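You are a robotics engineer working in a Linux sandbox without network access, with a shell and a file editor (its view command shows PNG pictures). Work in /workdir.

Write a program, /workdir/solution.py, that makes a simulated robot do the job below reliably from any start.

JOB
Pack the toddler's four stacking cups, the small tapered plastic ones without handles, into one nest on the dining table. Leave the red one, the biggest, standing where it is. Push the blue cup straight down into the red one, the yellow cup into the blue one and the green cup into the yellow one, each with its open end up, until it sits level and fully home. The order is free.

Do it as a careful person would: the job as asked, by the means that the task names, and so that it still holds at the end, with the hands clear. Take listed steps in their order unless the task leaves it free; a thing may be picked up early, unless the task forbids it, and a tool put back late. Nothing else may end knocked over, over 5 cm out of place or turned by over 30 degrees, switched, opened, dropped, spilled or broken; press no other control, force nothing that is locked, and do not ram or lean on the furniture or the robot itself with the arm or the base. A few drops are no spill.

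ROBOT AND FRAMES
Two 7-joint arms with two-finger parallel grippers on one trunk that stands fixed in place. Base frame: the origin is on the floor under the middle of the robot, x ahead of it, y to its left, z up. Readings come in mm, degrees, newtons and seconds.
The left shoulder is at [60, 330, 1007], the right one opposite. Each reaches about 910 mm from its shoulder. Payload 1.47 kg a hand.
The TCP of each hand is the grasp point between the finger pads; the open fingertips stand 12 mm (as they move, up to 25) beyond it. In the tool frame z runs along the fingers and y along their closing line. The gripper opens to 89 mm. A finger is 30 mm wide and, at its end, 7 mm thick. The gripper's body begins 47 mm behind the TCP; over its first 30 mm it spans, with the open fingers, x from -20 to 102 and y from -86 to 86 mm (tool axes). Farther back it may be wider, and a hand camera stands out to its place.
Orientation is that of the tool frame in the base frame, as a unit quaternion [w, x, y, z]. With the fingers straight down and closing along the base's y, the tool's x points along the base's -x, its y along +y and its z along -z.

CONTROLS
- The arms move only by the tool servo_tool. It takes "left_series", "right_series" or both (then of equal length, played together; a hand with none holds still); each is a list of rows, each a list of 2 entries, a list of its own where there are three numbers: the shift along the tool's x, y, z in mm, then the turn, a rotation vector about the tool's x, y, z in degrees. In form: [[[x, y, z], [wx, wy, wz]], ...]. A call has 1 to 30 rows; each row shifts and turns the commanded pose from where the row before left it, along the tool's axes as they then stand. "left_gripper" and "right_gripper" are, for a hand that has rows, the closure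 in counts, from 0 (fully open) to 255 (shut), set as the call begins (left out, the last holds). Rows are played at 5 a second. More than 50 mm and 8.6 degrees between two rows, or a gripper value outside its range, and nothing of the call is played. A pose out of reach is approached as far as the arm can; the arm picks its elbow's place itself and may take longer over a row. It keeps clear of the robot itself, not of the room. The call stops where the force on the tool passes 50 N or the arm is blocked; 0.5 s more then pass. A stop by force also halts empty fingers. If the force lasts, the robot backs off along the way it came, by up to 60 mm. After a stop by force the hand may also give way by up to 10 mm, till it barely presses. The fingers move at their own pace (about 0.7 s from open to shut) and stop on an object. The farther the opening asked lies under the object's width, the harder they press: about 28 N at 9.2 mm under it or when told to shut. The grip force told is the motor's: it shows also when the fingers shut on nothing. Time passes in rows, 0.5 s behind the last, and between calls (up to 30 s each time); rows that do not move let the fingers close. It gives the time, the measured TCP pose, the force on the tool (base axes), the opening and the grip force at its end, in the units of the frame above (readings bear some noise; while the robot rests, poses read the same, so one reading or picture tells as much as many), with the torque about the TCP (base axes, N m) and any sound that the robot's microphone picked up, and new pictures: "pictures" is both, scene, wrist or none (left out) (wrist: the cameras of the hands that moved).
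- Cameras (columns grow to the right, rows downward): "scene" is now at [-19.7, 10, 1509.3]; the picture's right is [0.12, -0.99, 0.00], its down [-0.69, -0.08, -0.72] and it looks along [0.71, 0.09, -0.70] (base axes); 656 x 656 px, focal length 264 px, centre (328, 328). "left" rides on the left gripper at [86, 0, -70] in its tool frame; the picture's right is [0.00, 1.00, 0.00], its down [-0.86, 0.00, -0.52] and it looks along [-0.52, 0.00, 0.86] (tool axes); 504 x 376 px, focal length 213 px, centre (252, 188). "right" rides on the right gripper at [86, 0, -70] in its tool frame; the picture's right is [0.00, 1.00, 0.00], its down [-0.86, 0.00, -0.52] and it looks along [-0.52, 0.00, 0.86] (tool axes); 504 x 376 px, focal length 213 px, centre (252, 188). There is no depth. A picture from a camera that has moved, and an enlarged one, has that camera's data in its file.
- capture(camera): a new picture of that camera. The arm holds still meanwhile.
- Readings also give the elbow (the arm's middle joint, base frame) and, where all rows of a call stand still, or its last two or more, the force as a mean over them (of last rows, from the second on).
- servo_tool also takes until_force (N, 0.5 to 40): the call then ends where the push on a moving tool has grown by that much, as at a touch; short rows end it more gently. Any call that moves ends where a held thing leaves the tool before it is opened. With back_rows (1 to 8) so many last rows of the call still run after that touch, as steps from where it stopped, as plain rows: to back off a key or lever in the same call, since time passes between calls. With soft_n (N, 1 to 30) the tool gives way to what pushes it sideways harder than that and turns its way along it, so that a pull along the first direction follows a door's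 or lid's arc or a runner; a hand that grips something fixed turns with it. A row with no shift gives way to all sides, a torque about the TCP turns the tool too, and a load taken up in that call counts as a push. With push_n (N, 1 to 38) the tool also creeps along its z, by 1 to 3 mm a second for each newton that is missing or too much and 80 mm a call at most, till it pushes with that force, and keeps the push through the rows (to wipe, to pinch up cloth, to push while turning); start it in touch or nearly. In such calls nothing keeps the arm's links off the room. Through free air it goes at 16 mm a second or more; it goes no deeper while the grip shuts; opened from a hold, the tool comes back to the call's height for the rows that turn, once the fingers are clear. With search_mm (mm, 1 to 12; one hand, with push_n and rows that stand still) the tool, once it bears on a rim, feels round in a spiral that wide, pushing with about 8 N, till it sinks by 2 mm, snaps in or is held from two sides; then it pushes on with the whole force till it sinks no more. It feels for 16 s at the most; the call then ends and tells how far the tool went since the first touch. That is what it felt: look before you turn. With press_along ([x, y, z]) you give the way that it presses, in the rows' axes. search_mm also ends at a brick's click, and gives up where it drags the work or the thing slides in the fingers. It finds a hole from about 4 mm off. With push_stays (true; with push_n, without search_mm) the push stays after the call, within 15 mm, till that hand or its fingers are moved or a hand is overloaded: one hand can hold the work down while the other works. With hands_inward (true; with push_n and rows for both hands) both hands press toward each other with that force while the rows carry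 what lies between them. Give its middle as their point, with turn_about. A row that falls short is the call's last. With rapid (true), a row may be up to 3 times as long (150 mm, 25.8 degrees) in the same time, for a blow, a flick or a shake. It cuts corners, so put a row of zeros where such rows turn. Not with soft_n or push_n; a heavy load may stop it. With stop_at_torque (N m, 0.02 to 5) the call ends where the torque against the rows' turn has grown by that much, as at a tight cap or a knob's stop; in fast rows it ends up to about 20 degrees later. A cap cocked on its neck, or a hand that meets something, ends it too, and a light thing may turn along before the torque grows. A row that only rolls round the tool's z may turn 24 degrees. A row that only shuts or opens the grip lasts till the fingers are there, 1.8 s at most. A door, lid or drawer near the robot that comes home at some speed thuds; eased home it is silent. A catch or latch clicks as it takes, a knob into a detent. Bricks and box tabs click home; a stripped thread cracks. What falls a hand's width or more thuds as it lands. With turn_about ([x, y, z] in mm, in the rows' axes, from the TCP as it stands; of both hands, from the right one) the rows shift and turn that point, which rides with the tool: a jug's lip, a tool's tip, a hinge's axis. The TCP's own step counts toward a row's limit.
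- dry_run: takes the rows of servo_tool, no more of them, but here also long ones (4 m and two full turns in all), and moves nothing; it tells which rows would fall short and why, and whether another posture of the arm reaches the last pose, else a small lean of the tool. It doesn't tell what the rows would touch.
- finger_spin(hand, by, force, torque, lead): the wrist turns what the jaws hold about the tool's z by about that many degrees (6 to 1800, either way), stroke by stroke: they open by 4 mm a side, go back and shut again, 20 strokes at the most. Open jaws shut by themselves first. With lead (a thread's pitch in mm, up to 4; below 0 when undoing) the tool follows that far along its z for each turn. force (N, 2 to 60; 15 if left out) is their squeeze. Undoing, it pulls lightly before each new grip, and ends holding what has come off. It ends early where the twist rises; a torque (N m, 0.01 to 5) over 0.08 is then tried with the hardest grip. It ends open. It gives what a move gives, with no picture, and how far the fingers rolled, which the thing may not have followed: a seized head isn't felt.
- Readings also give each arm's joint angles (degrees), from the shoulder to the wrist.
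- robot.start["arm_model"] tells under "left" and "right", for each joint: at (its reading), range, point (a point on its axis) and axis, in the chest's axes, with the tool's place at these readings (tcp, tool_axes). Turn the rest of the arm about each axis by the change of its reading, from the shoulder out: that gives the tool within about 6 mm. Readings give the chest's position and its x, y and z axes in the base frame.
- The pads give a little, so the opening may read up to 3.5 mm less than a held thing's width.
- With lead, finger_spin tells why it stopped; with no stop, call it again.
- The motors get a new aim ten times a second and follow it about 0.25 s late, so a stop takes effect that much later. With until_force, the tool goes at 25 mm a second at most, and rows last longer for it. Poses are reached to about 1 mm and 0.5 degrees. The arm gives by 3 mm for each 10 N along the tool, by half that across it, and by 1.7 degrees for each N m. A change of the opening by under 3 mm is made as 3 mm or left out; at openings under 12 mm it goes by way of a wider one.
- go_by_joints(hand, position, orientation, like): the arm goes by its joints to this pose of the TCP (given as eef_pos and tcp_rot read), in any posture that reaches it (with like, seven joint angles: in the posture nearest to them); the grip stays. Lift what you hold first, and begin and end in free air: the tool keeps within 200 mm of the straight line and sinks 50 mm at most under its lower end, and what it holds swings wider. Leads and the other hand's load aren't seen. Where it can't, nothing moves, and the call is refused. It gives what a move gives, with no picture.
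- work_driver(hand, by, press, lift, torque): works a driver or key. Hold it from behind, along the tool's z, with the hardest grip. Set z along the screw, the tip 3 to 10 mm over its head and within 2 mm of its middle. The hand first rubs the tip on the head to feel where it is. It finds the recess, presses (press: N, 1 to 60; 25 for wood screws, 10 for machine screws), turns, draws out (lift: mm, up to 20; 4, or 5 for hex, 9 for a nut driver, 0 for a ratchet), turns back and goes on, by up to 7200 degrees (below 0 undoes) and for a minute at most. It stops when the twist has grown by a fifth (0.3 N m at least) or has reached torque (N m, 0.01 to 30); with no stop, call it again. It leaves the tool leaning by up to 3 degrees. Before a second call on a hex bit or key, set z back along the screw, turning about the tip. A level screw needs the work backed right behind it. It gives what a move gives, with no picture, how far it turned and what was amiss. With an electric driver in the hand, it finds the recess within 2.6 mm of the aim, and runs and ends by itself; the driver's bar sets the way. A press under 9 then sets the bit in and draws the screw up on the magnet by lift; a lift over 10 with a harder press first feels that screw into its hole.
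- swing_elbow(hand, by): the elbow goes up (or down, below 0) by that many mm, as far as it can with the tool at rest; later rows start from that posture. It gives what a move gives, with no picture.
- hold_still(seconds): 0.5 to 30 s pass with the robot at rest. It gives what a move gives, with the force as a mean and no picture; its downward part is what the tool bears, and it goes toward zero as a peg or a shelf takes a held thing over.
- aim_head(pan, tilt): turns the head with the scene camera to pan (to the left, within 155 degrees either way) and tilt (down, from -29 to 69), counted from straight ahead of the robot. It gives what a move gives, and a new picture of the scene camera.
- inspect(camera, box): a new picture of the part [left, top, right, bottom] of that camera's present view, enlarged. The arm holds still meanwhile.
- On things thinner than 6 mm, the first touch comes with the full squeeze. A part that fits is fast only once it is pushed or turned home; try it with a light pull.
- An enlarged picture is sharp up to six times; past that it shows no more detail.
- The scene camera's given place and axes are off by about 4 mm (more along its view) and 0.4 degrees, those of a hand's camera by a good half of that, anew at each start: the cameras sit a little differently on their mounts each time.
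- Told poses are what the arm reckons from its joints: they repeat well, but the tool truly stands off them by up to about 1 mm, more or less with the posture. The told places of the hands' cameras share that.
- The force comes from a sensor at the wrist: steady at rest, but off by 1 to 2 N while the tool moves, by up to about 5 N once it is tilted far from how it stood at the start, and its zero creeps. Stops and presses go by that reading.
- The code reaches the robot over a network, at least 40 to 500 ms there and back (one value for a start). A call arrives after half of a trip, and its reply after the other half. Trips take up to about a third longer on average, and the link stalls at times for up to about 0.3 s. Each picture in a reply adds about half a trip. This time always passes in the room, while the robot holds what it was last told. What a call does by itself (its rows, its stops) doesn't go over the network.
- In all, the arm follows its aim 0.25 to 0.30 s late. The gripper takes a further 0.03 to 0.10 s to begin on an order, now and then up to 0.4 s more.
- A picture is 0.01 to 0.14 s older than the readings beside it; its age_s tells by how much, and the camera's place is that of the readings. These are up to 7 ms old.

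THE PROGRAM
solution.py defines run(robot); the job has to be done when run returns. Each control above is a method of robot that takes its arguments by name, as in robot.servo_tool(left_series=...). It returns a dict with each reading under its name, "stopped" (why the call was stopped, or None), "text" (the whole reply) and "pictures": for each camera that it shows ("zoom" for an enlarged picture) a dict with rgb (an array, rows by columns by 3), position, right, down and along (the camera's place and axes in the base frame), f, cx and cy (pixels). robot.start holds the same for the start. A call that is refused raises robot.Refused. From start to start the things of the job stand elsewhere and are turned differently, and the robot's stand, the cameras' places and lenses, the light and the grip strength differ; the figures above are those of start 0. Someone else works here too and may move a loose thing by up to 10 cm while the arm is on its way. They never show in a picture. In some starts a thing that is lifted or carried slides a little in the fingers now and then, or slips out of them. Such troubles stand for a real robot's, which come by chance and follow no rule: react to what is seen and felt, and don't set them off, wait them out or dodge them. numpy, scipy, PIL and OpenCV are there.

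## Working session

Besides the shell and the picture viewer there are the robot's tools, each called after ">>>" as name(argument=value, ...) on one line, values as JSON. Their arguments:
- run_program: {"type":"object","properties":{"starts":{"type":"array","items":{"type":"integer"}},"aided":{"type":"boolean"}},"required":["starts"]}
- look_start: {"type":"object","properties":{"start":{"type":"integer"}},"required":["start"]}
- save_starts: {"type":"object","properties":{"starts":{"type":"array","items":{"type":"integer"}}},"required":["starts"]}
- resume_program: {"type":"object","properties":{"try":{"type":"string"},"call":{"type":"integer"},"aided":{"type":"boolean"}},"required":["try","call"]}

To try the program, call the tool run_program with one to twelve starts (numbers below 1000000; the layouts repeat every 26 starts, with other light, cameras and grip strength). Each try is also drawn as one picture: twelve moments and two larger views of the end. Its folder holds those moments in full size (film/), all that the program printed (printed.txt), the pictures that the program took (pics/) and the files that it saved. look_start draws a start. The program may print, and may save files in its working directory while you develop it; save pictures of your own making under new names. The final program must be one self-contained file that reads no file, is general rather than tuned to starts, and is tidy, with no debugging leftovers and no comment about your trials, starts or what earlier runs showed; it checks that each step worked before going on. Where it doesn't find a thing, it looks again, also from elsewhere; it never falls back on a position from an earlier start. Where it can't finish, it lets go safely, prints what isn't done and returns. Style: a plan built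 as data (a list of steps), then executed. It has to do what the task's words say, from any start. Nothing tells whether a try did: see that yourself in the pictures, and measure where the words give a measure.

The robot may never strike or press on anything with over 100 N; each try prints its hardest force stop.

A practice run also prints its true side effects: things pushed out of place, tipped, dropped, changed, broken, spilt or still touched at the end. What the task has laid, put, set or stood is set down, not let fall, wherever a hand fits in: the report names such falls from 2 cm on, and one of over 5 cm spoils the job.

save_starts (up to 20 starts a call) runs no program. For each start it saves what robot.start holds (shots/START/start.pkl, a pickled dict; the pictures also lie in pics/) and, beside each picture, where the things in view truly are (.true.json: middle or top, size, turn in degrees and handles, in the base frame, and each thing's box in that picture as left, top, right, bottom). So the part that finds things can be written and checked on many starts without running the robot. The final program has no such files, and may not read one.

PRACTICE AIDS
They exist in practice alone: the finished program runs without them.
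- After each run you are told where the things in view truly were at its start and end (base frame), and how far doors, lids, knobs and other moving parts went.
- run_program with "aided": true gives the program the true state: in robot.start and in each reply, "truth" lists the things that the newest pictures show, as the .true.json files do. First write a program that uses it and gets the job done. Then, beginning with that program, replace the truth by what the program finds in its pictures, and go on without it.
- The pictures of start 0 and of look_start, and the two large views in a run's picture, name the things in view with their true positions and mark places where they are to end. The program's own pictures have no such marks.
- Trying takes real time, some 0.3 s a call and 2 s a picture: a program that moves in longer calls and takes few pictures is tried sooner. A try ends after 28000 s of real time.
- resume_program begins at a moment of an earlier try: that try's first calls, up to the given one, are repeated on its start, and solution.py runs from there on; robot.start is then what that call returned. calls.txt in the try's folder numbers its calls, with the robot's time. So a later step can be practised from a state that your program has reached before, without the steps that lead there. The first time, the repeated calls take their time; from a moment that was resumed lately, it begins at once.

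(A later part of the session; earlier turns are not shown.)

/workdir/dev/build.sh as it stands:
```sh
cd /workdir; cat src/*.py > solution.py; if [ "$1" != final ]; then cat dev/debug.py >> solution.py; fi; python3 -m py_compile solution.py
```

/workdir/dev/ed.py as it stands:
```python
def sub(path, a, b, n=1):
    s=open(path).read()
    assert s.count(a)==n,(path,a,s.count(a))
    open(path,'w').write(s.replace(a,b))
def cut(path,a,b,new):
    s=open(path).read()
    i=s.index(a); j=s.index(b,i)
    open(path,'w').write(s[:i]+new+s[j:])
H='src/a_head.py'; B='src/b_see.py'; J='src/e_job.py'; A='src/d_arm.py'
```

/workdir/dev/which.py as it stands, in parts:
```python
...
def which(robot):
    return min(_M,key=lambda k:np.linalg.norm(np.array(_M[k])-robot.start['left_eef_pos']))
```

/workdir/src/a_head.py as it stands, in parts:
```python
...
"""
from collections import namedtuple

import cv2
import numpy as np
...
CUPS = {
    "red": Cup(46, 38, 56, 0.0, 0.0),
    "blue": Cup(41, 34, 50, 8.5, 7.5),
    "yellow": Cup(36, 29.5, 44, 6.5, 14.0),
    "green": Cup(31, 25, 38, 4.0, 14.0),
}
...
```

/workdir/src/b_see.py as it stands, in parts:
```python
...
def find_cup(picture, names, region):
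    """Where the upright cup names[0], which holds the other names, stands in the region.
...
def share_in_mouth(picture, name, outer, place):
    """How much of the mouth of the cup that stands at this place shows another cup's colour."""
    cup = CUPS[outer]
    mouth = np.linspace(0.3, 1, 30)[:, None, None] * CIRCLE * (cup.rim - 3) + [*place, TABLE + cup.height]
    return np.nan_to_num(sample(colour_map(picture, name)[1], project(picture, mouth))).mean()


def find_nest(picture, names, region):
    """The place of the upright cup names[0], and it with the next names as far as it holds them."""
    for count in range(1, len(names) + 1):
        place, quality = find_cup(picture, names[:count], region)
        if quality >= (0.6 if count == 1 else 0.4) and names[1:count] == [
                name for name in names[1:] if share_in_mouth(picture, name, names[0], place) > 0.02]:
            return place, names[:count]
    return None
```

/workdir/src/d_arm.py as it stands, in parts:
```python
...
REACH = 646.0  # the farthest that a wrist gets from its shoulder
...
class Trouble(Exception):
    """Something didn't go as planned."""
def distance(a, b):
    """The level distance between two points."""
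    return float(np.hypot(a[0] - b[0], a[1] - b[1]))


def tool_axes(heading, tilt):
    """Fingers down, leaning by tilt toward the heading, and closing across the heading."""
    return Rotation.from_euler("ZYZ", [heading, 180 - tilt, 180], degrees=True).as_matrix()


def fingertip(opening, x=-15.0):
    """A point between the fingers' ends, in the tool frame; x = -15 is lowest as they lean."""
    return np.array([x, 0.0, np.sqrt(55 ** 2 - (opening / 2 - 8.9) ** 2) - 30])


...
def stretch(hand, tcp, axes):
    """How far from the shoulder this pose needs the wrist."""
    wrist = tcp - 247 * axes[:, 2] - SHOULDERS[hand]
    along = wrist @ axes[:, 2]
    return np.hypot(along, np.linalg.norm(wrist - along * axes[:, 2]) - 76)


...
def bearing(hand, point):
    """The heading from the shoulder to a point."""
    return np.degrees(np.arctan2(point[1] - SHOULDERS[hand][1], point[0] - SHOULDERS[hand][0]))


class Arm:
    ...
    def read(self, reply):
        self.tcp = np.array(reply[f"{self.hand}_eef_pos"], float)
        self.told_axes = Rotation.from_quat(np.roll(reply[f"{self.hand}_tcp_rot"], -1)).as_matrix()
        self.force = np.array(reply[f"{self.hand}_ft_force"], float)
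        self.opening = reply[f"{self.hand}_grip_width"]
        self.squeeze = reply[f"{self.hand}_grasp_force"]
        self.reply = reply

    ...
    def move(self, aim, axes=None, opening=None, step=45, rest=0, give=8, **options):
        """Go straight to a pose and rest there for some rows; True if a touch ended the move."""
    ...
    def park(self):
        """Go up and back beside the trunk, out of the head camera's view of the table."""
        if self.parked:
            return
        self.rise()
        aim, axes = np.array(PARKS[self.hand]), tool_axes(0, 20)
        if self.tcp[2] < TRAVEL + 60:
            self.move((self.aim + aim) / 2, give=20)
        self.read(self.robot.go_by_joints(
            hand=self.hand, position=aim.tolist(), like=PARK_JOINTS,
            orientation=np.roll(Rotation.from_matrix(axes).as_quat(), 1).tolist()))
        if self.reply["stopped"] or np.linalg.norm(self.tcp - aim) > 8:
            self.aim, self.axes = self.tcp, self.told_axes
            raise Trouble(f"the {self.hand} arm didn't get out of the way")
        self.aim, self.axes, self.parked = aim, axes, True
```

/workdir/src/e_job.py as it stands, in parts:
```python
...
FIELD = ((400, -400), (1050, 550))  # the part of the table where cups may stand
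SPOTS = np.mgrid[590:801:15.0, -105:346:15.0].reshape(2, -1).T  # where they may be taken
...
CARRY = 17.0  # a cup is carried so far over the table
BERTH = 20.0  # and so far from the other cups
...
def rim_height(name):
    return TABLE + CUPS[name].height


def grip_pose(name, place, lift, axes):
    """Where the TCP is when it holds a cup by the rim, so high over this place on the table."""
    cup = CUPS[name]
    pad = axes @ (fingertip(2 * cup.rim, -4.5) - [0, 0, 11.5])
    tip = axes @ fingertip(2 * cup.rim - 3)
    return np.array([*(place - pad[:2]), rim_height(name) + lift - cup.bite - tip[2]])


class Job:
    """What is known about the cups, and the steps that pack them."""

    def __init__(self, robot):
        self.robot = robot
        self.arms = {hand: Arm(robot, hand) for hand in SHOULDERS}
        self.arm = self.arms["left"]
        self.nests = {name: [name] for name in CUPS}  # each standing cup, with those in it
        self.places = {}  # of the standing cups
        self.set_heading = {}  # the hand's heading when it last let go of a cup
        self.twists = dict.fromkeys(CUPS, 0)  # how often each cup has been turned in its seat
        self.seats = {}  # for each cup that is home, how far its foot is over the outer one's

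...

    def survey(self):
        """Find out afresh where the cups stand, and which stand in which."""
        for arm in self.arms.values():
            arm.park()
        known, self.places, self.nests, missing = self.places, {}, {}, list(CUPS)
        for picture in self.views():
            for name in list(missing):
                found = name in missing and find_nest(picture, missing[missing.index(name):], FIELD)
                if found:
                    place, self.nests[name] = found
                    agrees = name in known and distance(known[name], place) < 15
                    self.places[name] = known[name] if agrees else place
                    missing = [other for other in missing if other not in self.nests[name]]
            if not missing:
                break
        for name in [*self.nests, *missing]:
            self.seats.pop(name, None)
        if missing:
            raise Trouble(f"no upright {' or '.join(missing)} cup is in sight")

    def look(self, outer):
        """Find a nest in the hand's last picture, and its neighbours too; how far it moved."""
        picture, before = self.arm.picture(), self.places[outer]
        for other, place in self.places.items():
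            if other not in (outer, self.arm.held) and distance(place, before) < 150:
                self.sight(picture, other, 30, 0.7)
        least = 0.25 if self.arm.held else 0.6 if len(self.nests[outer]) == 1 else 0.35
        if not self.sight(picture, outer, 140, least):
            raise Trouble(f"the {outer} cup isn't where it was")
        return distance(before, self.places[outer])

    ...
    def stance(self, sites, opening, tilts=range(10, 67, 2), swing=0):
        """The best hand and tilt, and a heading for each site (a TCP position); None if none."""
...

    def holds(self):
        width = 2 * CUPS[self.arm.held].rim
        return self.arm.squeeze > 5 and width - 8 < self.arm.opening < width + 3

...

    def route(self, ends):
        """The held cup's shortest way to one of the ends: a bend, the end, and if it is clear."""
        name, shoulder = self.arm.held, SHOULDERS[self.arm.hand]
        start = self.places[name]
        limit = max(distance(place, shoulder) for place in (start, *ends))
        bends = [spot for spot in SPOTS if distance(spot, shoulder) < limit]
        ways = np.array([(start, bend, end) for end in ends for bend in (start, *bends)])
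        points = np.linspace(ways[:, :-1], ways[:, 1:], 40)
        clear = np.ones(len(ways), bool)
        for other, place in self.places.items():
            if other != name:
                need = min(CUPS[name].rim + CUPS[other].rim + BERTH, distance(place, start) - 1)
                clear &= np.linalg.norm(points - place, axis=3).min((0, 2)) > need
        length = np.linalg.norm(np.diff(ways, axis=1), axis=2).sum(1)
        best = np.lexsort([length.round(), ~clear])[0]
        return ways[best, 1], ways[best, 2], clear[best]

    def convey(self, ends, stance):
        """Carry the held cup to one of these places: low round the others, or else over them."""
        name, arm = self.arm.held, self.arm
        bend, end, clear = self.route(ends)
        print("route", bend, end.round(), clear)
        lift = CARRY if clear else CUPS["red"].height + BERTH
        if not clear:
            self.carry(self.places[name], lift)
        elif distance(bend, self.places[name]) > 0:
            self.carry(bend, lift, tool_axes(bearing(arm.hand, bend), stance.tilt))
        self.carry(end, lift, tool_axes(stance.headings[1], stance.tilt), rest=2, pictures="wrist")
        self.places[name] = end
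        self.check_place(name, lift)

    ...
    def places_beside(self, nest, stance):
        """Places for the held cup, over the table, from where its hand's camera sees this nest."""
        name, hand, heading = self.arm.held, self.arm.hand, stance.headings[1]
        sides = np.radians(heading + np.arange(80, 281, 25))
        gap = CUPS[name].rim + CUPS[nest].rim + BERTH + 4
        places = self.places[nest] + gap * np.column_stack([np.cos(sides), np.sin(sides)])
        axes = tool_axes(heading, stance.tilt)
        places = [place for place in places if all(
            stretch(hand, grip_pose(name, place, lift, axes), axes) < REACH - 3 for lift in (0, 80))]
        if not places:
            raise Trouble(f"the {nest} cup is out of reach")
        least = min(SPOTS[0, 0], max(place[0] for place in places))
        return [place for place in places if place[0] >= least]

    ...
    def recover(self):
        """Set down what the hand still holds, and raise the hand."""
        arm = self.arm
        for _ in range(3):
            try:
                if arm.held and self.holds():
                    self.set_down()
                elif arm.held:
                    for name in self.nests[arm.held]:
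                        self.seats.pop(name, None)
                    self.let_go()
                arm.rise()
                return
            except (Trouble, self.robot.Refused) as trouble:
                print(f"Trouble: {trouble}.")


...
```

```bash
cd /workdir && grep -n "Straight edges" src/*.py; tail -12 src/b_see.py; python3 - <<'EOF'
import sys; sys.path.insert(0,'dev')
from ed import *
s=open(B).read(); s=s[:s.index('def find_nest(')]+'''def find_nest(picture, names, regions):
    """The place of the upright cup names[0], and it with the next names as far as it holds them.

    An empty cup shows nothing but its own colour inside. The regions are searched in turn.
    """
    for region in regions:
        for count in range(1, len(names) + 1):
            place, quality = find_cup(picture, names[:count], region)
            if quality >= (0.6 if count == 1 else 0.4):
                shares = {name: share_in_mouth(picture, name, names[0], place) for name in names}
                inside = [name for name in names[1:] if shares[name] > 0.02]
                if inside == names[1:count] and (inside or shares[names[0]] > 0.9):
                    return place, names[:count]
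    return None
'''; open(B,'w').write(s)
sub(J,'''                found = name in missing and find_nest(picture, missing[missing.index(name):], FIELD)
''','''                regions = [(known[name] - 40, known[name] + 40), FIELD] if name in known else [FIELD]
                found = name in missing and find_nest(picture, missing[missing.index(name):], regions)
''')
sub(A,'self.move((self.aim + aim) / 2, give=20)','self.move((self.aim + aim) / 2, give=80)')
cut(J,'def grip_pose(','class Job','')
sub(J,'''    def holds(self):''','''    def grip_pose(self, name, place, lift, axes):
        """Where the TCP is when it holds a cup by the rim, so high over this place on the table."""
        width = 2 * CUPS[name].rim
        pad, tip = axes @ (fingertip(width, -4.5) - [0, 0, 11.5]), axes @ fingertip(width - 3)
        return np.array([*(place - pad[:2]), rim_height(name) + lift - self.bites[name] - tip[2]])

    def holds(self):''')
s=open(J).read()
import re
s=re.sub(r'(?<!def )grip_pose\(','self.grip_pose(',s)
open(J,'w').write(s)
sub(J,'''        self.twists = ''','''        self.bites = {name: cup.bite for name, cup in CUPS.items()}  # deeper after a slip
        self.twists = ''')
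sub(J,'''                elif arm.held:
''','''                elif arm.held:
                    self.bites[arm.held] = min(self.bites[arm.held] + 1.5, 16)
''')
EOF
sh dev/build.sh; grep -n "grip_pose" src/e_job.py; wc -l src/*.py
```

```text
src/c_cal.py:3:# Straight edges of the open finger on the tool's +y side, as its camera sees them against
    mouth = np.linspace(0.3, 1, 30)[:, None, None] * CIRCLE * (cup.rim - 3) + [*place, TABLE + cup.height]
    return np.nan_to_num(sample(colour_map(picture, name)[1], project(picture, mouth))).mean()


def find_nest(picture, names, region):
    """The place of the upright cup names[0], and it with the next names as far as it holds them."""
    for count in range(1, len(names) + 1):
        place, quality = find_cup(picture, names[:count], region)
        if quality >= (0.6 if count == 1 else 0.4) and names[1:count] == [
                name for name in names[1:] if share_in_mouth(picture, name, names[0], place) > 0.02]:
            return place, names[:count]
    return None
168:    def grip_pose(self, name, place, lift, axes):
186:        arm.reach(self.grip_pose(arm.held, place, lift, axes), axes, step=20, **options)
243:            grip = self.grip_pose(name, self.places[name], 0, self.arm.axes)
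291:        grip = self.grip_pose(name, self.places[name], 0, arm.axes)
326:            stretch(hand, self.grip_pose(name, place, lift, axes), axes) < REACH - 3 for lift in (0, 80))]
340:        if arm.lower(self.grip_pose(arm.held, place, lift + 4, arm.axes)[2]):
369:        if distance(arm.aim, self.grip_pose(name, self.places[nest], 0, arm.axes)) > 3:
   24 src/a_head.py
  140 src/b_see.py
   41 src/c_cal.py
  174 src/d_arm.py
  560 src/e_job.py
  939 total
```

```bash
cd /workdir && python3 - <<'EOF'
import sys; sys.path.insert(0,'dev')
from ed import *
cut(J,'    def survey(self','    def look(self','''    def survey(self):
        """Find out afresh where the cups stand, and which stand in which."""
        for arm in self.arms.values():
            arm.park()
        known, places, nests = self.places, {}, {}
        views, missing = self.views(), list(CUPS)
        while missing:
            name = missing[0]
            regions = [(known[name] - 40, known[name] + 40), FIELD] if name in known else [FIELD]
            views, pictures = tee(views)
            found = next(filter(None, (find_nest(picture, missing, regions) for picture in pictures)), None)
            if not found:
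                raise Trouble(f"no upright {name} cup is in sight")
            place, nests[name] = found
            agrees = name in known and distance(known[name], place) < 15
            places[name] = known[name] if agrees else place
            missing = [other for other in missing if other not in nests[name]]
            self.seats.pop(name, None)
        self.places, self.nests = places, nests

''')
sub(H,'from collections import namedtuple\n','from collections import namedtuple\nfrom itertools import tee\n')
cut(J,'    def route(self','''        ways = np''','''    def gets_to(self, place, lift, axes):
        """Whether the hand can hold its cup so high over a place."""
        arm = self.arm
        return stretch(arm.hand, self.grip_pose(arm.held, place, lift, axes), axes) < REACH - 3

    def route(self, ends, tilt):
        """The held cup's shortest way to one of the ends: a bend, the end, and if it is clear."""
        name, hand = self.arm.held, self.arm.hand
        start = self.places[name]
        bends = [spot for spot in SPOTS if self.gets_to(spot, CARRY, tool_axes(bearing(hand, spot), tilt))]
''')
sub(J,'self.route(ends)','self.route(ends, stance.tilt)')
cut(J,'''        name, hand, heading = self.arm.held''','''        if not places:''','''        heading, gap = stance.headings[1], CUPS[self.arm.held].rim + CUPS[nest].rim + BERTH + 4
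        sides = np.radians(heading + np.arange(80, 281, 10))
        axes = tool_axes(heading, stance.tilt)
        places = [place for place in self.places[nest] + gap * np.column_stack([np.cos(sides), np.sin(sides)])
                  if self.gets_to(place, 0, axes) and self.gets_to(place, 80, axes)]
''')
EOF
sh dev/build.sh; sed -n '/^# -.*the job/,$p' src/e_job.py | sed -n 1,330p
```

```text
# ---------------------------------------------------------------------------- the job

FIELD = ((400, -400), (1050, 550))  # the part of the table where cups may stand
SPOTS = np.mgrid[590:801:15.0, -105:346:15.0].reshape(2, -1).T  # where they may be taken
MIDDLE = np.array([635.0, 0.0])  # both hands work upright here
HEAD_VIEWS = [(5, 45), (20, 38), (-12, 52)]  # pan, tilt
LOOKOUTS = [("left", (660, 230, 980)), ("right", (660, -70, 980))]
CARRY = 17.0  # a cup is carried so far over the table
BERTH = 20.0  # and so far from the other cups
FLOOR = 4.0  # thickness of a cup's floor
FACET = 22.5  # the cups' facets repeat after this turn
TWISTS = [FACET / 2, -FACET / 4, -FACET / 2, FACET / 4]
SLACK = 1.2  # a cup is home when it is felt less than this over its seat
FLOOR_PUSH, RIM_PUSH = 25.0, 15.0

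Stance = namedtuple("Stance", "hand tilt headings")


def rim_height(name):
    return TABLE + CUPS[name].height


class Job:
    """What is known about the cups, and the steps that pack them."""

    def __init__(self, robot):
        self.robot = robot
        self.arms = {hand: Arm(robot, hand) for hand in SHOULDERS}
        self.arm = self.arms["left"]
        self.nests = {name: [name] for name in CUPS}  # each standing cup, with those in it
        self.places = {}  # of the standing cups
        self.set_heading = {}  # the hand's heading when it last let go of a cup
        self.bites = {name: cup.bite for name, cup in CUPS.items()}  # deeper after a slip
        self.twists = dict.fromkeys(CUPS, 0)  # how often each cup has been turned in its seat
        self.seats = {}  # for each cup that is home, how far its foot is over the outer one's

    # ---- finding

    def nest_of(self, name):
        return next(outer for outer, names in self.nests.items() if name in names)

    def sight(self, picture, outer, spread, least):
        """Note where the picture shows this nest, near its known place; False if it doesn't."""
        before = self.places[outer]
        place, quality = find_cup(picture, self.nests[outer], (before - spread, before + spread))
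        if quality >= least:
            self.places[outer] = place
        return quality >= least

    def views(self):
        """Pictures of the table: from the head, then from each hand."""
        for pan, tilt in HEAD_VIEWS:
            whole = self.robot.aim_head(pan=pan, tilt=tilt)["pictures"]["scene"]
            corners = project(whole, [(x, y, TABLE + 25) for x in (450, 1050) for y in (-300, 480)])
            corners = np.clip(corners, 0, whole["rgb"].shape[1::-1])
            box = [int(edge) for edge in (*corners.min(0), *corners.max(0))]
            yield self.robot.inspect(camera="scene", box=box)["pictures"]["zoom"]
        for hand, lookout in LOOKOUTS:
            self.use(hand).move(lookout, tool_axes(0, 35), OPEN, rest=1, pictures="wrist")
            yield self.arm.picture()

    def survey(self):
        """Find out afresh where the cups stand, and which stand in which."""
        for arm in self.arms.values():
            arm.park()
        known, places, nests = self.places, {}, {}
        views, missing = self.views(), list(CUPS)
        while missing:
            name = missing[0]
            regions = [(known[name] - 40, known[name] + 40), FIELD] if name in known else [FIELD]
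            views, pictures = tee(views)
            found = next(filter(None, (find_nest(picture, missing, regions) for picture in pictures)), None)
            if not found:
                raise Trouble(f"no upright {name} cup is in sight")
            place, nests[name] = found
            agrees = name in known and distance(known[name], place) < 15
            places[name] = known[name] if agrees else place
            missing = [other for other in missing if other not in nests[name]]
            self.seats.pop(name, None)
        self.places, self.nests = places, nests

    def look(self, outer):
        """Find a nest in the hand's last picture, and its neighbours too; how far it moved."""
        picture, before = self.arm.picture(), self.places[outer]
        for other, place in self.places.items():
            if other not in (outer, self.arm.held) and distance(place, before) < 150:
                self.sight(picture, other, 30, 0.7)
        least = 0.25 if self.arm.held else 0.6 if len(self.nests[outer]) == 1 else 0.35
        if not self.sight(picture, outer, 140, least):
            raise Trouble(f"the {outer} cup isn't where it was")
        return distance(before, self.places[outer])

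    def check_place(self, name, lift):
        """See in the hand's last picture that a cup is at its place, so high over the table."""
        place = self.places[name]
        seen, quality = fit_outline(self.arm.picture(), name, cup_shape(name, UP, TABLE + lift), place)
        print("held", name, lift, None if seen is None else (seen - place).round(1), round(quality, 2))
        if quality < 0.35 or distance(seen, place) > 5:
            raise Trouble(f"the {name} cup has shifted")

    # ---- reaching

    def use(self, hand):
        """Make this hand the working one, with the other out of the way."""
        if hand != self.arm.hand:
            self.arm.park()
            self.arm = self.arms[hand]
        return self.arm

    def crowding(self, tcp, axes, opening):
        """How far the hand comes inside a margin round the cups other than the one under it."""
        points = tcp + hand_points(opening) @ axes.T
        return max([0.0] + [
            np.minimum(CUPS[name].rim + 10 - np.hypot(*(points[:, :2] - place).T),
                       rim_height(name) + 12 - points[:, 2]).max()
            for name, place in self.places.items()
            if name != self.arm.held and distance(place, tcp) > 30])

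    def stance(self, sites, opening, tilts=range(10, 67, 2), swing=0):
        """The best hand and tilt, and a heading for each site (a TCP position); None if none."""
        choices = []
        for hand in SHOULDERS:
            for tilt in tilts:
                best = [self.heading(hand, tilt, np.array(site), opening, swing) for site in sites]
                if None not in best:
                    cost = tilt + sum(cost for cost, _ in best) + 12 * (hand != self.arm.hand)
                    choices.append((cost, Stance(hand, tilt, [heading for _, heading in best])))
        return min(choices)[1] if choices else None

    def heading(self, hand, tilt, site, opening, swing):
        """The cost and value of the best heading at a site; None if it is out of reach."""
        outward, choices = bearing(hand, site), []
        for aside in (0, 12, -12, 25, -25, 40, -40):
            need = max(stretch(hand, np.array([*site[:2], z]), tool_axes(outward + aside + turn, tilt))
                       for z in (site[2], TRAVEL) for turn in {-swing, swing})
            if need < REACH + 5:
                crowding = self.crowding(site, tool_axes(outward + aside, tilt), opening)
                strain = max(0.0, need - REACH + 14)
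                choices.append((2 * crowding + 5 * strain + 0.1 * abs(aside), outward + aside))
            if not choices or crowding == 0:
                break
        if choices:
            cost, heading = min(choices)
            return cost + 0.02 * distance(site, SHOULDERS[hand]), heading
        return None

    def approach(self, outer, choose):
        """Hover over a nest, in the stance that choose() gives, till it is seen to stay put."""
        stance, chosen_for = None, None
        for _ in range(8):
            place = self.places[outer]
            if stance is None or distance(place, chosen_for) > 4:
                stance, chosen_for = choose(), place
                if stance is None:
                    raise Trouble(f"the {outer} cup is out of reach")
            arm, axes = self.use(stance.hand), tool_axes(stance.headings[0], stance.tilt)
            arm.rise()
            arm.reach([*place, TRAVEL], axes, opening=OPEN, rest=2, pictures="wrist")
            if self.look(outer) < 3:
                return stance
        raise Trouble(f"the {outer} cup keeps moving")

    # ---- carrying

    def grip_pose(self, name, place, lift, axes):
        """Where the TCP is when it holds a cup by the rim, so high over this place on the table."""
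        width = 2 * CUPS[name].rim
        pad, tip = axes @ (fingertip(width, -4.5) - [0, 0, 11.5]), axes @ fingertip(width - 3)
        return np.array([*(place - pad[:2]), rim_height(name) + lift - self.bites[name] - tip[2]])

    def holds(self):
        width = 2 * CUPS[self.arm.held].rim
        return self.arm.squeeze > 5 and width - 8 < self.arm.opening < width + 3

    def check_hold(self):
        if not self.holds():
            raise Trouble(f"the {self.arm.held} cup isn't in the fingers")

    def carry(self, place, lift, axes=None, **options):
        """Move the held cup straight to a place, with its foot so high over the table."""
        arm = self.arm
        axes = arm.axes if axes is None else axes
        arm.reach(self.grip_pose(arm.held, place, lift, axes), axes, step=20, **options)
        self.check_hold()

    def reach_down(self, name, grip, opening):
        """Lower the fingers to a TCP position, watching the cup there; False if they meet something."""
        arm = self.arm
        arm.reach([*grip[:2], TRAVEL], opening=opening, rest=1)
        for height in (20, 0):
            if arm.reach(grip + height * UP, step=10, rest=1, until_force=3, pictures="wrist"):
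                arm.rise()
                return False
            self.check_place(name, 0)
        return True

    def by_room(self, name, spots):
        """These spots, with those first that are well clear of the other cups and near the middle."""
        others = np.array([place for other, place in self.places.items() if other != name])
        room = np.linalg.norm(spots[:, None] - others, axis=2).min(1)
        return spots[np.argsort(0.15 * np.linalg.norm(spots - MIDDLE, axis=1) - np.minimum(room, 150))]

    def stretched_to(self, name):
        """The stance that gets closest to a far cup."""
        hand = min(SHOULDERS, key=lambda hand: distance(SHOULDERS[hand], self.places[name]))
        return Stance(hand, 60, [bearing(hand, self.places[name])])

    def slide_clear(self, name):
        """Pinch the wall of a far or hemmed-in cup, and slide it toward the middle of the table."""
        arm, place = self.arm, self.places[name]
        farthest = max(distance(place, SHOULDERS[arm.hand]) - 40, 780)
        ends = [spot for spot in place + 60 * SPOKES
                if spot[0] >= min(SPOTS[0, 0], place[0]) and distance(spot, SHOULDERS[arm.hand]) < farthest]
        end = self.by_room(name, np.array(ends))[0]
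        sides = [place + way * (CUPS[name].rim - 2) * arm.axes[:2, 1] for way in (1, -1)]
        for side in sorted(sides, key=lambda side: distance(side, MIDDLE)):
            grip = [*side, rim_height(name) - 8] - arm.axes @ fingertip(26)
            if (distance(within_reach(arm.hand, grip, arm.axes), grip) < 20
                    and self.reach_down(name, grip, 26)):
                try:
                    arm.set_fingers(0)
                    arm.reach(arm.aim + [*(end - place), 0], step=5, until_force=8)
                finally:
                    arm.set_fingers(26)
                self.places[name] = end
                return
        raise Trouble(f"the fingers can't get at the {name} cup")

    def pick(self, name, goal):
        """Lift a cup by its rim, in a stance that also serves at the place goal() gives."""
        width = 2 * CUPS[name].rim
        opening = min(width + 14, OPEN)

        def choose():
            sites = [(*self.places[name], rim_height(name)), (*goal(), rim_height(name) + 10)]
            return self.stance(sites, opening) or self.stretched_to(name)

        for _ in range(4):
            stance = self.approach(name, choose)
            grip = self.grip_pose(name, self.places[name], 0, self.arm.axes)
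            if len(stance.headings) == 2 and self.reach_down(name, grip, opening):
                self.arm.held = name
                self.arm.set_fingers(width - 15)
                self.check_hold()
                self.carry(self.places[name], CARRY)
                return stance
            self.slide_clear(name)
        raise Trouble(f"the {name} cup can't be taken")

    def gets_to(self, place, lift, axes):
        """Whether the hand can hold its cup so high over a place."""
        arm = self.arm
        return stretch(arm.hand, self.grip_pose(arm.held, place, lift, axes), axes) < REACH - 3

    def route(self, ends, tilt):
        """The held cup's shortest way to one of the ends: a bend, the end, and if it is clear."""
        name, hand = self.arm.held, self.arm.hand
        start = self.places[name]
        bends = [spot for spot in SPOTS if self.gets_to(spot, CARRY, tool_axes(bearing(hand, spot), tilt))]
        ways = np.array([(start, bend, end) for end in ends for bend in (start, *bends)])
        points = np.linspace(ways[:, :-1], ways[:, 1:], 40)
        clear = np.ones(len(ways), bool)
        for other, place in self.places.items():
            if other != name:
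                need = min(CUPS[name].rim + CUPS[other].rim + BERTH, distance(place, start) - 1)
                clear &= np.linalg.norm(points - place, axis=3).min((0, 2)) > need
        length = np.linalg.norm(np.diff(ways, axis=1), axis=2).sum(1)
        best = np.lexsort([length.round(), ~clear])[0]
        return ways[best, 1], ways[best, 2], clear[best]

    def convey(self, ends, stance):
        """Carry the held cup to one of these places: low round the others, or else over them."""
        name, arm = self.arm.held, self.arm
        bend, end, clear = self.route(ends, stance.tilt)
        print("route", bend, end.round(), clear)
        lift = CARRY if clear else CUPS["red"].height + BERTH
        if not clear:
            self.carry(self.places[name], lift)
        elif distance(bend, self.places[name]) > 0:
            self.carry(bend, lift, tool_axes(bearing(arm.hand, bend), stance.tilt))
        self.carry(end, lift, tool_axes(stance.headings[1], stance.tilt), rest=2, pictures="wrist")
        self.places[name] = end
        self.check_place(name, lift)

    def let_go(self):
        name, self.arm.held = self.arm.held, None
        self.arm.move(self.arm.aim + 0.5 * UP, opening=2 * CUPS[name].rim + 6.7, rest=3)

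    def set_down(self):
        """Stand the held cup on the table, at the last bare place that it was over."""
        name, arm = self.arm.held, self.arm
        grip = self.grip_pose(name, self.places[name], 0, arm.axes)
        if distance(grip, arm.aim) > 10:
            arm.rise()
            arm.move([*grip[:2], TRAVEL], step=20)
        if not arm.lower(grip[2] + 8):
            arm.lower(grip[2] - 6, gently=True)
        self.let_go()
        arm.rise()

    def serves(self, name, place):
        """Whether a hand can reach down into a cup at this place, and carry between it and the others."""
        here = (*place, rim_height(name))
        return self.floor_stance(place, 10) and all(
            self.stance([here, (*there, rim_height(name))], OPEN, range(10, 63, 4))
            for other, there in self.places.items() if other != name)

    def bring_near(self, name):
        """Move a cup to where it can be filled and pressed, unless it stands at such a place."""
        if name not in self.nests or self.serves(name, self.places[name]):
            return
        spots = self.by_room(name, SPOTS)[:30]
        spot = next((spot for spot in spots if self.serves(name, spot)), spots[0])
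        if distance(spot, self.places[name]) < 30:
            return
        self.convey([spot], self.pick(name, lambda: spot))
        self.set_down()

    def places_beside(self, nest, stance):
        """Places for the held cup, over the table, from where its hand's camera sees this nest."""
        heading, gap = stance.headings[1], CUPS[self.arm.held].rim + CUPS[nest].rim + BERTH + 4
        sides = np.radians(heading + np.arange(80, 281, 10))
        axes = tool_axes(heading, stance.tilt)
        places = [place for place in self.places[nest] + gap * np.column_stack([np.cos(sides), np.sin(sides)])
                  if self.gets_to(place, 0, axes) and self.gets_to(place, 80, axes)]
        if not places:
            raise Trouble(f"the {nest} cup is out of reach")
        least = min(SPOTS[0, 0], max(place[0] for place in places))
        return [place for place in places if place[0] >= least]
```

```bash
cd /workdir && cat src/a_head.py src/b_see.py src/c_cal.py
```

```text
"""Nest four stacking cups inside the red one, and press each of them home.

Lengths are in mm, angles in degrees, forces in N, all in the robot's base frame.
"""
from collections import namedtuple
from itertools import tee

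import cv2
import numpy as np
from scipy.ndimage import map_coordinates
from scipy.optimize import least_squares
from scipy.spatial.transform import Rotation

# The cups, biggest first. rim, foot: radii. seat: how far the cup's foot stands over that of
# the next bigger one when it is home. bite: how far under its rim the fingers take it.
Cup = namedtuple("Cup", "rim foot height seat bite")
CUPS = {
    "red": Cup(46, 38, 56, 0.0, 0.0),
    "blue": Cup(41, 34, 50, 8.5, 7.5),
    "yellow": Cup(36, 29.5, 44, 6.5, 14.0),
    "green": Cup(31, 25, 38, 4.0, 14.0),
}
RIDE = 8.0  # how much higher a cup can hang while its facets bear on those of the outer one
TABLE = 750.0  # height of the table top
UP = np.array([0.0, 0.0, 1.0])


# ---------------------------------------------------------------------------- seeing

TINT_LIMIT = {"red": 0.52, "yellow": 0.42, "green": 0.12, "blue": 0.12}
ANGLES = np.linspace(0, 2 * np.pi, 48, endpoint=False)
SPOKES = np.column_stack([np.cos(ANGLES), np.sin(ANGLES)])
CIRCLE = np.column_stack([SPOKES, np.zeros(len(SPOKES))])


def project(picture, points):
    """Pixel places (column, row) of points; a pixel's middle lies at whole numbers."""
    offset = np.asarray(points, float) - picture["position"]
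    depth = np.maximum(offset @ picture["along"], 1.0)
    return np.stack([picture["cx"] - 0.5 + picture["f"] * (offset @ picture["right"]) / depth,
                     picture["cy"] - 0.5 + picture["f"] * (offset @ picture["down"]) / depth], -1)


def sample(image, pixels):
    """The image's values at these pixel places; nan outside the picture."""
    return map_coordinates(image, [pixels[..., 1], pixels[..., 0]], order=1, cval=np.nan)


def colour_map(picture, name):
    """How strongly each pixel shows this cup's colour, and a mask of those that do."""
    rgb = cv2.GaussianBlur(picture["rgb"].astype(np.float32), (0, 0), 0.7)
    r, g, b = rgb.transpose(2, 0, 1)
    excess = {"red": r - np.maximum(g, b), "yellow": np.minimum(r, g) - b,
              "green": g - np.maximum(r, b), "blue": b - np.maximum(r, g)}[name]
    return excess, (excess > TINT_LIMIT[name] * (rgb.max(2) + 12)).astype(np.float32)


def cup_shape(name, mouth=UP, lowest=TABLE):
    """Points round a cup's rim and foot, with its middle over the origin and its mouth that way."""
    cup = CUPS[name]
    half = UP * cup.height / 2
    across = np.cross(mouth, UP) if abs(mouth[2]) < 0.999 else np.array([1.0, 0.0, 0.0])
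    across = across / np.linalg.norm(across)
    points = np.vstack([CIRCLE * cup.rim + half, CIRCLE * cup.foot - half])
    points = points @ [across, np.cross(mouth, across), mouth]
    return points + UP * (lowest - points[:, 2].min())


def outline(picture, shape, places, spokes=SPOKES):
    """The outermost pixel of a shape along each spoke, for each place that it may be at."""
    pixels = project(picture, np.column_stack([places, np.zeros(len(places))])[:, None] + shape)
    outermost = (pixels @ spokes.T).argmax(1)
    return np.take_along_axis(pixels, outermost[..., None], 1)


def rough_place(picture, shape, mask, region):
    """The place in the region (two corners) where the shape's outline fits the mask best."""
    places = np.mgrid[region[0][0]:region[1][0]:4.0, region[0][1]:region[1][1]:4.0].reshape(2, -1).T
    middles = np.column_stack([places, np.full(len(places), shape[:, 2].mean())])
    scale = picture["f"] / np.maximum((middles - picture["position"]) @ picture["along"], 1.0)
    gaps = cv2.distanceTransform((mask == 0).astype(np.uint8), cv2.DIST_L2, 3)
    likely = sample(gaps, project(picture, middles)) < shape[:, 0].max() * scale
    if not likely.any():
        return None
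    places, margin, spokes = places[likely], 3.5 * scale[likely, None, None], SPOKES[::2]
    edges = outline(picture, shape, places, spokes)
    contrast = sample(mask, edges - margin * spokes) - sample(mask, edges + margin * spokes)
    return places[np.nan_to_num(contrast).sum(1).argmax()]


def edge_offsets(image, pixels, normals, reach):
    """How far along each normal the image falls most steeply, and how steeply."""
    steps = np.arange(-reach - 1, reach + 1.01, 0.5)
    profiles = sample(image, pixels[:, None] + steps[:, None] * normals[:, None])
    fall = np.nan_to_num(profiles[:, :-2] - profiles[:, 2:])
    peak = fall[:, 1:-1].argmax(1) + 1
    before, top, after = (fall[np.arange(len(fall)), peak + k] for k in (-1, 0, 1))
    shift = np.clip(0.5 * (after - before) / np.maximum(2 * top - before - after, 1e-6), -1, 1)
    return steps[peak + 1] + 0.5 * shift, top


def fit_outline(picture, name, shape, place):
    """The exact place of a shape of this colour, and the share of its outline that is seen."""
    strength, mask = colour_map(picture, name)
    scale = picture["f"] / np.linalg.norm([*place, shape[:, 2].max()] - picture["position"])
    swell = 0.0
    for reach in (5 * scale + 1, 3 * scale + 1, 3):
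        pixels = outline(picture, shape, place[None])[0]
        pixels += SPOKES * edge_offsets(strength, pixels, SPOKES, reach)[0][:, None]
        inside = np.maximum(sample(mask, pixels - 1.5 * SPOKES), sample(mask, pixels - 3 * SPOKES))
        good = (inside > 0.5) & (sample(mask, pixels + 3 * SPOKES) < 0.5)

        def misfit(guess):
            gap = ((outline(picture, shape, guess[None, :2])[0] - pixels) * SPOKES).sum(1)
            return np.append((gap + guess[2] * scale)[good], guess[2])

        if good.sum() < 10:
            return None, 0.0
        fit = least_squares(misfit, [*place, swell], loss="cauchy", f_scale=0.5, diff_step=1e-4)
        place, swell = fit.x[:2], fit.x[2]
    borne_out = np.abs(fit.fun[:-1]) < max(1.0, scale)
    return place, borne_out.sum() / len(SPOKES) * (abs(swell) < max(2.5, 1 / scale))


def find_cup(picture, names, region):
    """Where the upright cup names[0], which holds the other names, stands in the region.

    Gives its place and the share of its outline that the picture bears out. Where the
    second cup's rim hides that outline, this rim serves instead.
    """
    shapes = [cup_shape(names[0])]
    if len(names) > 1:
        inner = CUPS[names[1]]
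        shapes.append(CIRCLE * inner.rim + UP * (TABLE + inner.height + inner.seat + RIDE / 2))
    whole = np.max([colour_map(picture, name)[1] for name in names], 0)
    whole = cv2.morphologyEx(whole, cv2.MORPH_CLOSE, np.ones((5, 5)))
    place = rough_place(picture, shapes[0], whole, region)
    best = None, 0.0
    for name, shape in zip(names, shapes):
        if place is not None and best[1] < 0.5:
            best = max(best, fit_outline(picture, name, shape, place), key=lambda fit: fit[1])
    return best


def share_in_mouth(picture, name, outer, place):
    """How much of the mouth of the cup that stands at this place shows another cup's colour."""
    cup = CUPS[outer]
    mouth = np.linspace(0.3, 1, 30)[:, None, None] * CIRCLE * (cup.rim - 3) + [*place, TABLE + cup.height]
    return np.nan_to_num(sample(colour_map(picture, name)[1], project(picture, mouth))).mean()


def find_nest(picture, names, regions):
    """The place of the upright cup names[0], and it with the next names as far as it holds them.

    An empty cup shows nothing but its own colour inside. The regions are searched in turn.
    """
    for region in regions:
        for count in range(1, len(names) + 1):
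            place, quality = find_cup(picture, names[:count], region)
            if quality >= (0.6 if count == 1 else 0.4):
                shares = {name: share_in_mouth(picture, name, names[0], place) for name in names}
                inside = [name for name in names[1:] if shares[name] > 0.02]
                if inside == names[1:count] and (inside or shares[names[0]] > 0.9):
                    return place, names[:count]
    return None


# Straight edges of the open finger on the tool's +y side, as its camera sees them against
# what lies beyond; they run round the finger's tip, in the tool's axes.
FINGER_EDGES = [((15, 51.3, -4), (15, 51.3, 7)), ((14.1, 50.6, 11), (14.1, 48, 11)),
                ((9, 44.6, 10.5), (-11, 44.6, 10.5)), ((-15, 44.7, 5), (-15, 44.7, -20))]


def mount_error(picture, tcp, axes):
    """How far a hand camera sits from its told place (tool axes), judged by the open fingers.

    Gives None where the picture doesn't show their edges clearly.
    """
    marks, normals = [], []
    for side in (1, -1):
        for edge in FINGER_EDGES:
            line = tcp + (np.linspace(*edge, 8) * [1, side, 1]) @ axes.T
            du, dv = np.diff(project(picture, line[[0, -1]]), axis=0)[0]
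            marks.append(line)
            normals.append(np.tile(side * np.array([-dv, du]) / np.hypot(du, dv), (8, 1)))
    marks, normals = np.vstack(marks), np.vstack(normals)
    light = cv2.GaussianBlur(picture["rgb"].max(2).astype(np.float32), (0, 0), 0.7)

    def seen(error):
        return project(picture, marks - (error @ axes.T)[..., None, :])

    errors = np.mgrid[-10:10.1, -10:10.1, -10:10.1].reshape(3, -1).T
    pixels = seen(errors)
    rise = sample(light, pixels + 1.5 * normals) - sample(light, pixels - 1.5 * normals)
    error = errors[np.clip(np.nan_to_num(rise), -25, 25).sum(1).argmax()]
    for _ in range(2):
        pixels = seen(error)
        offsets, steepness = edge_offsets(-light, pixels, normals, 2)
        pixels += offsets[:, None] * normals
        clear = steepness > 4
        if clear.mean() < 0.7:
            return None
        fit = least_squares(lambda e: ((seen(e) - pixels) * normals).sum(1)[clear], error,
                            loss="cauchy", f_scale=0.5)
        error = fit.x
    return error if np.sum(np.abs(fit.fun) < 1) > 0.7 * len(marks) else None
```

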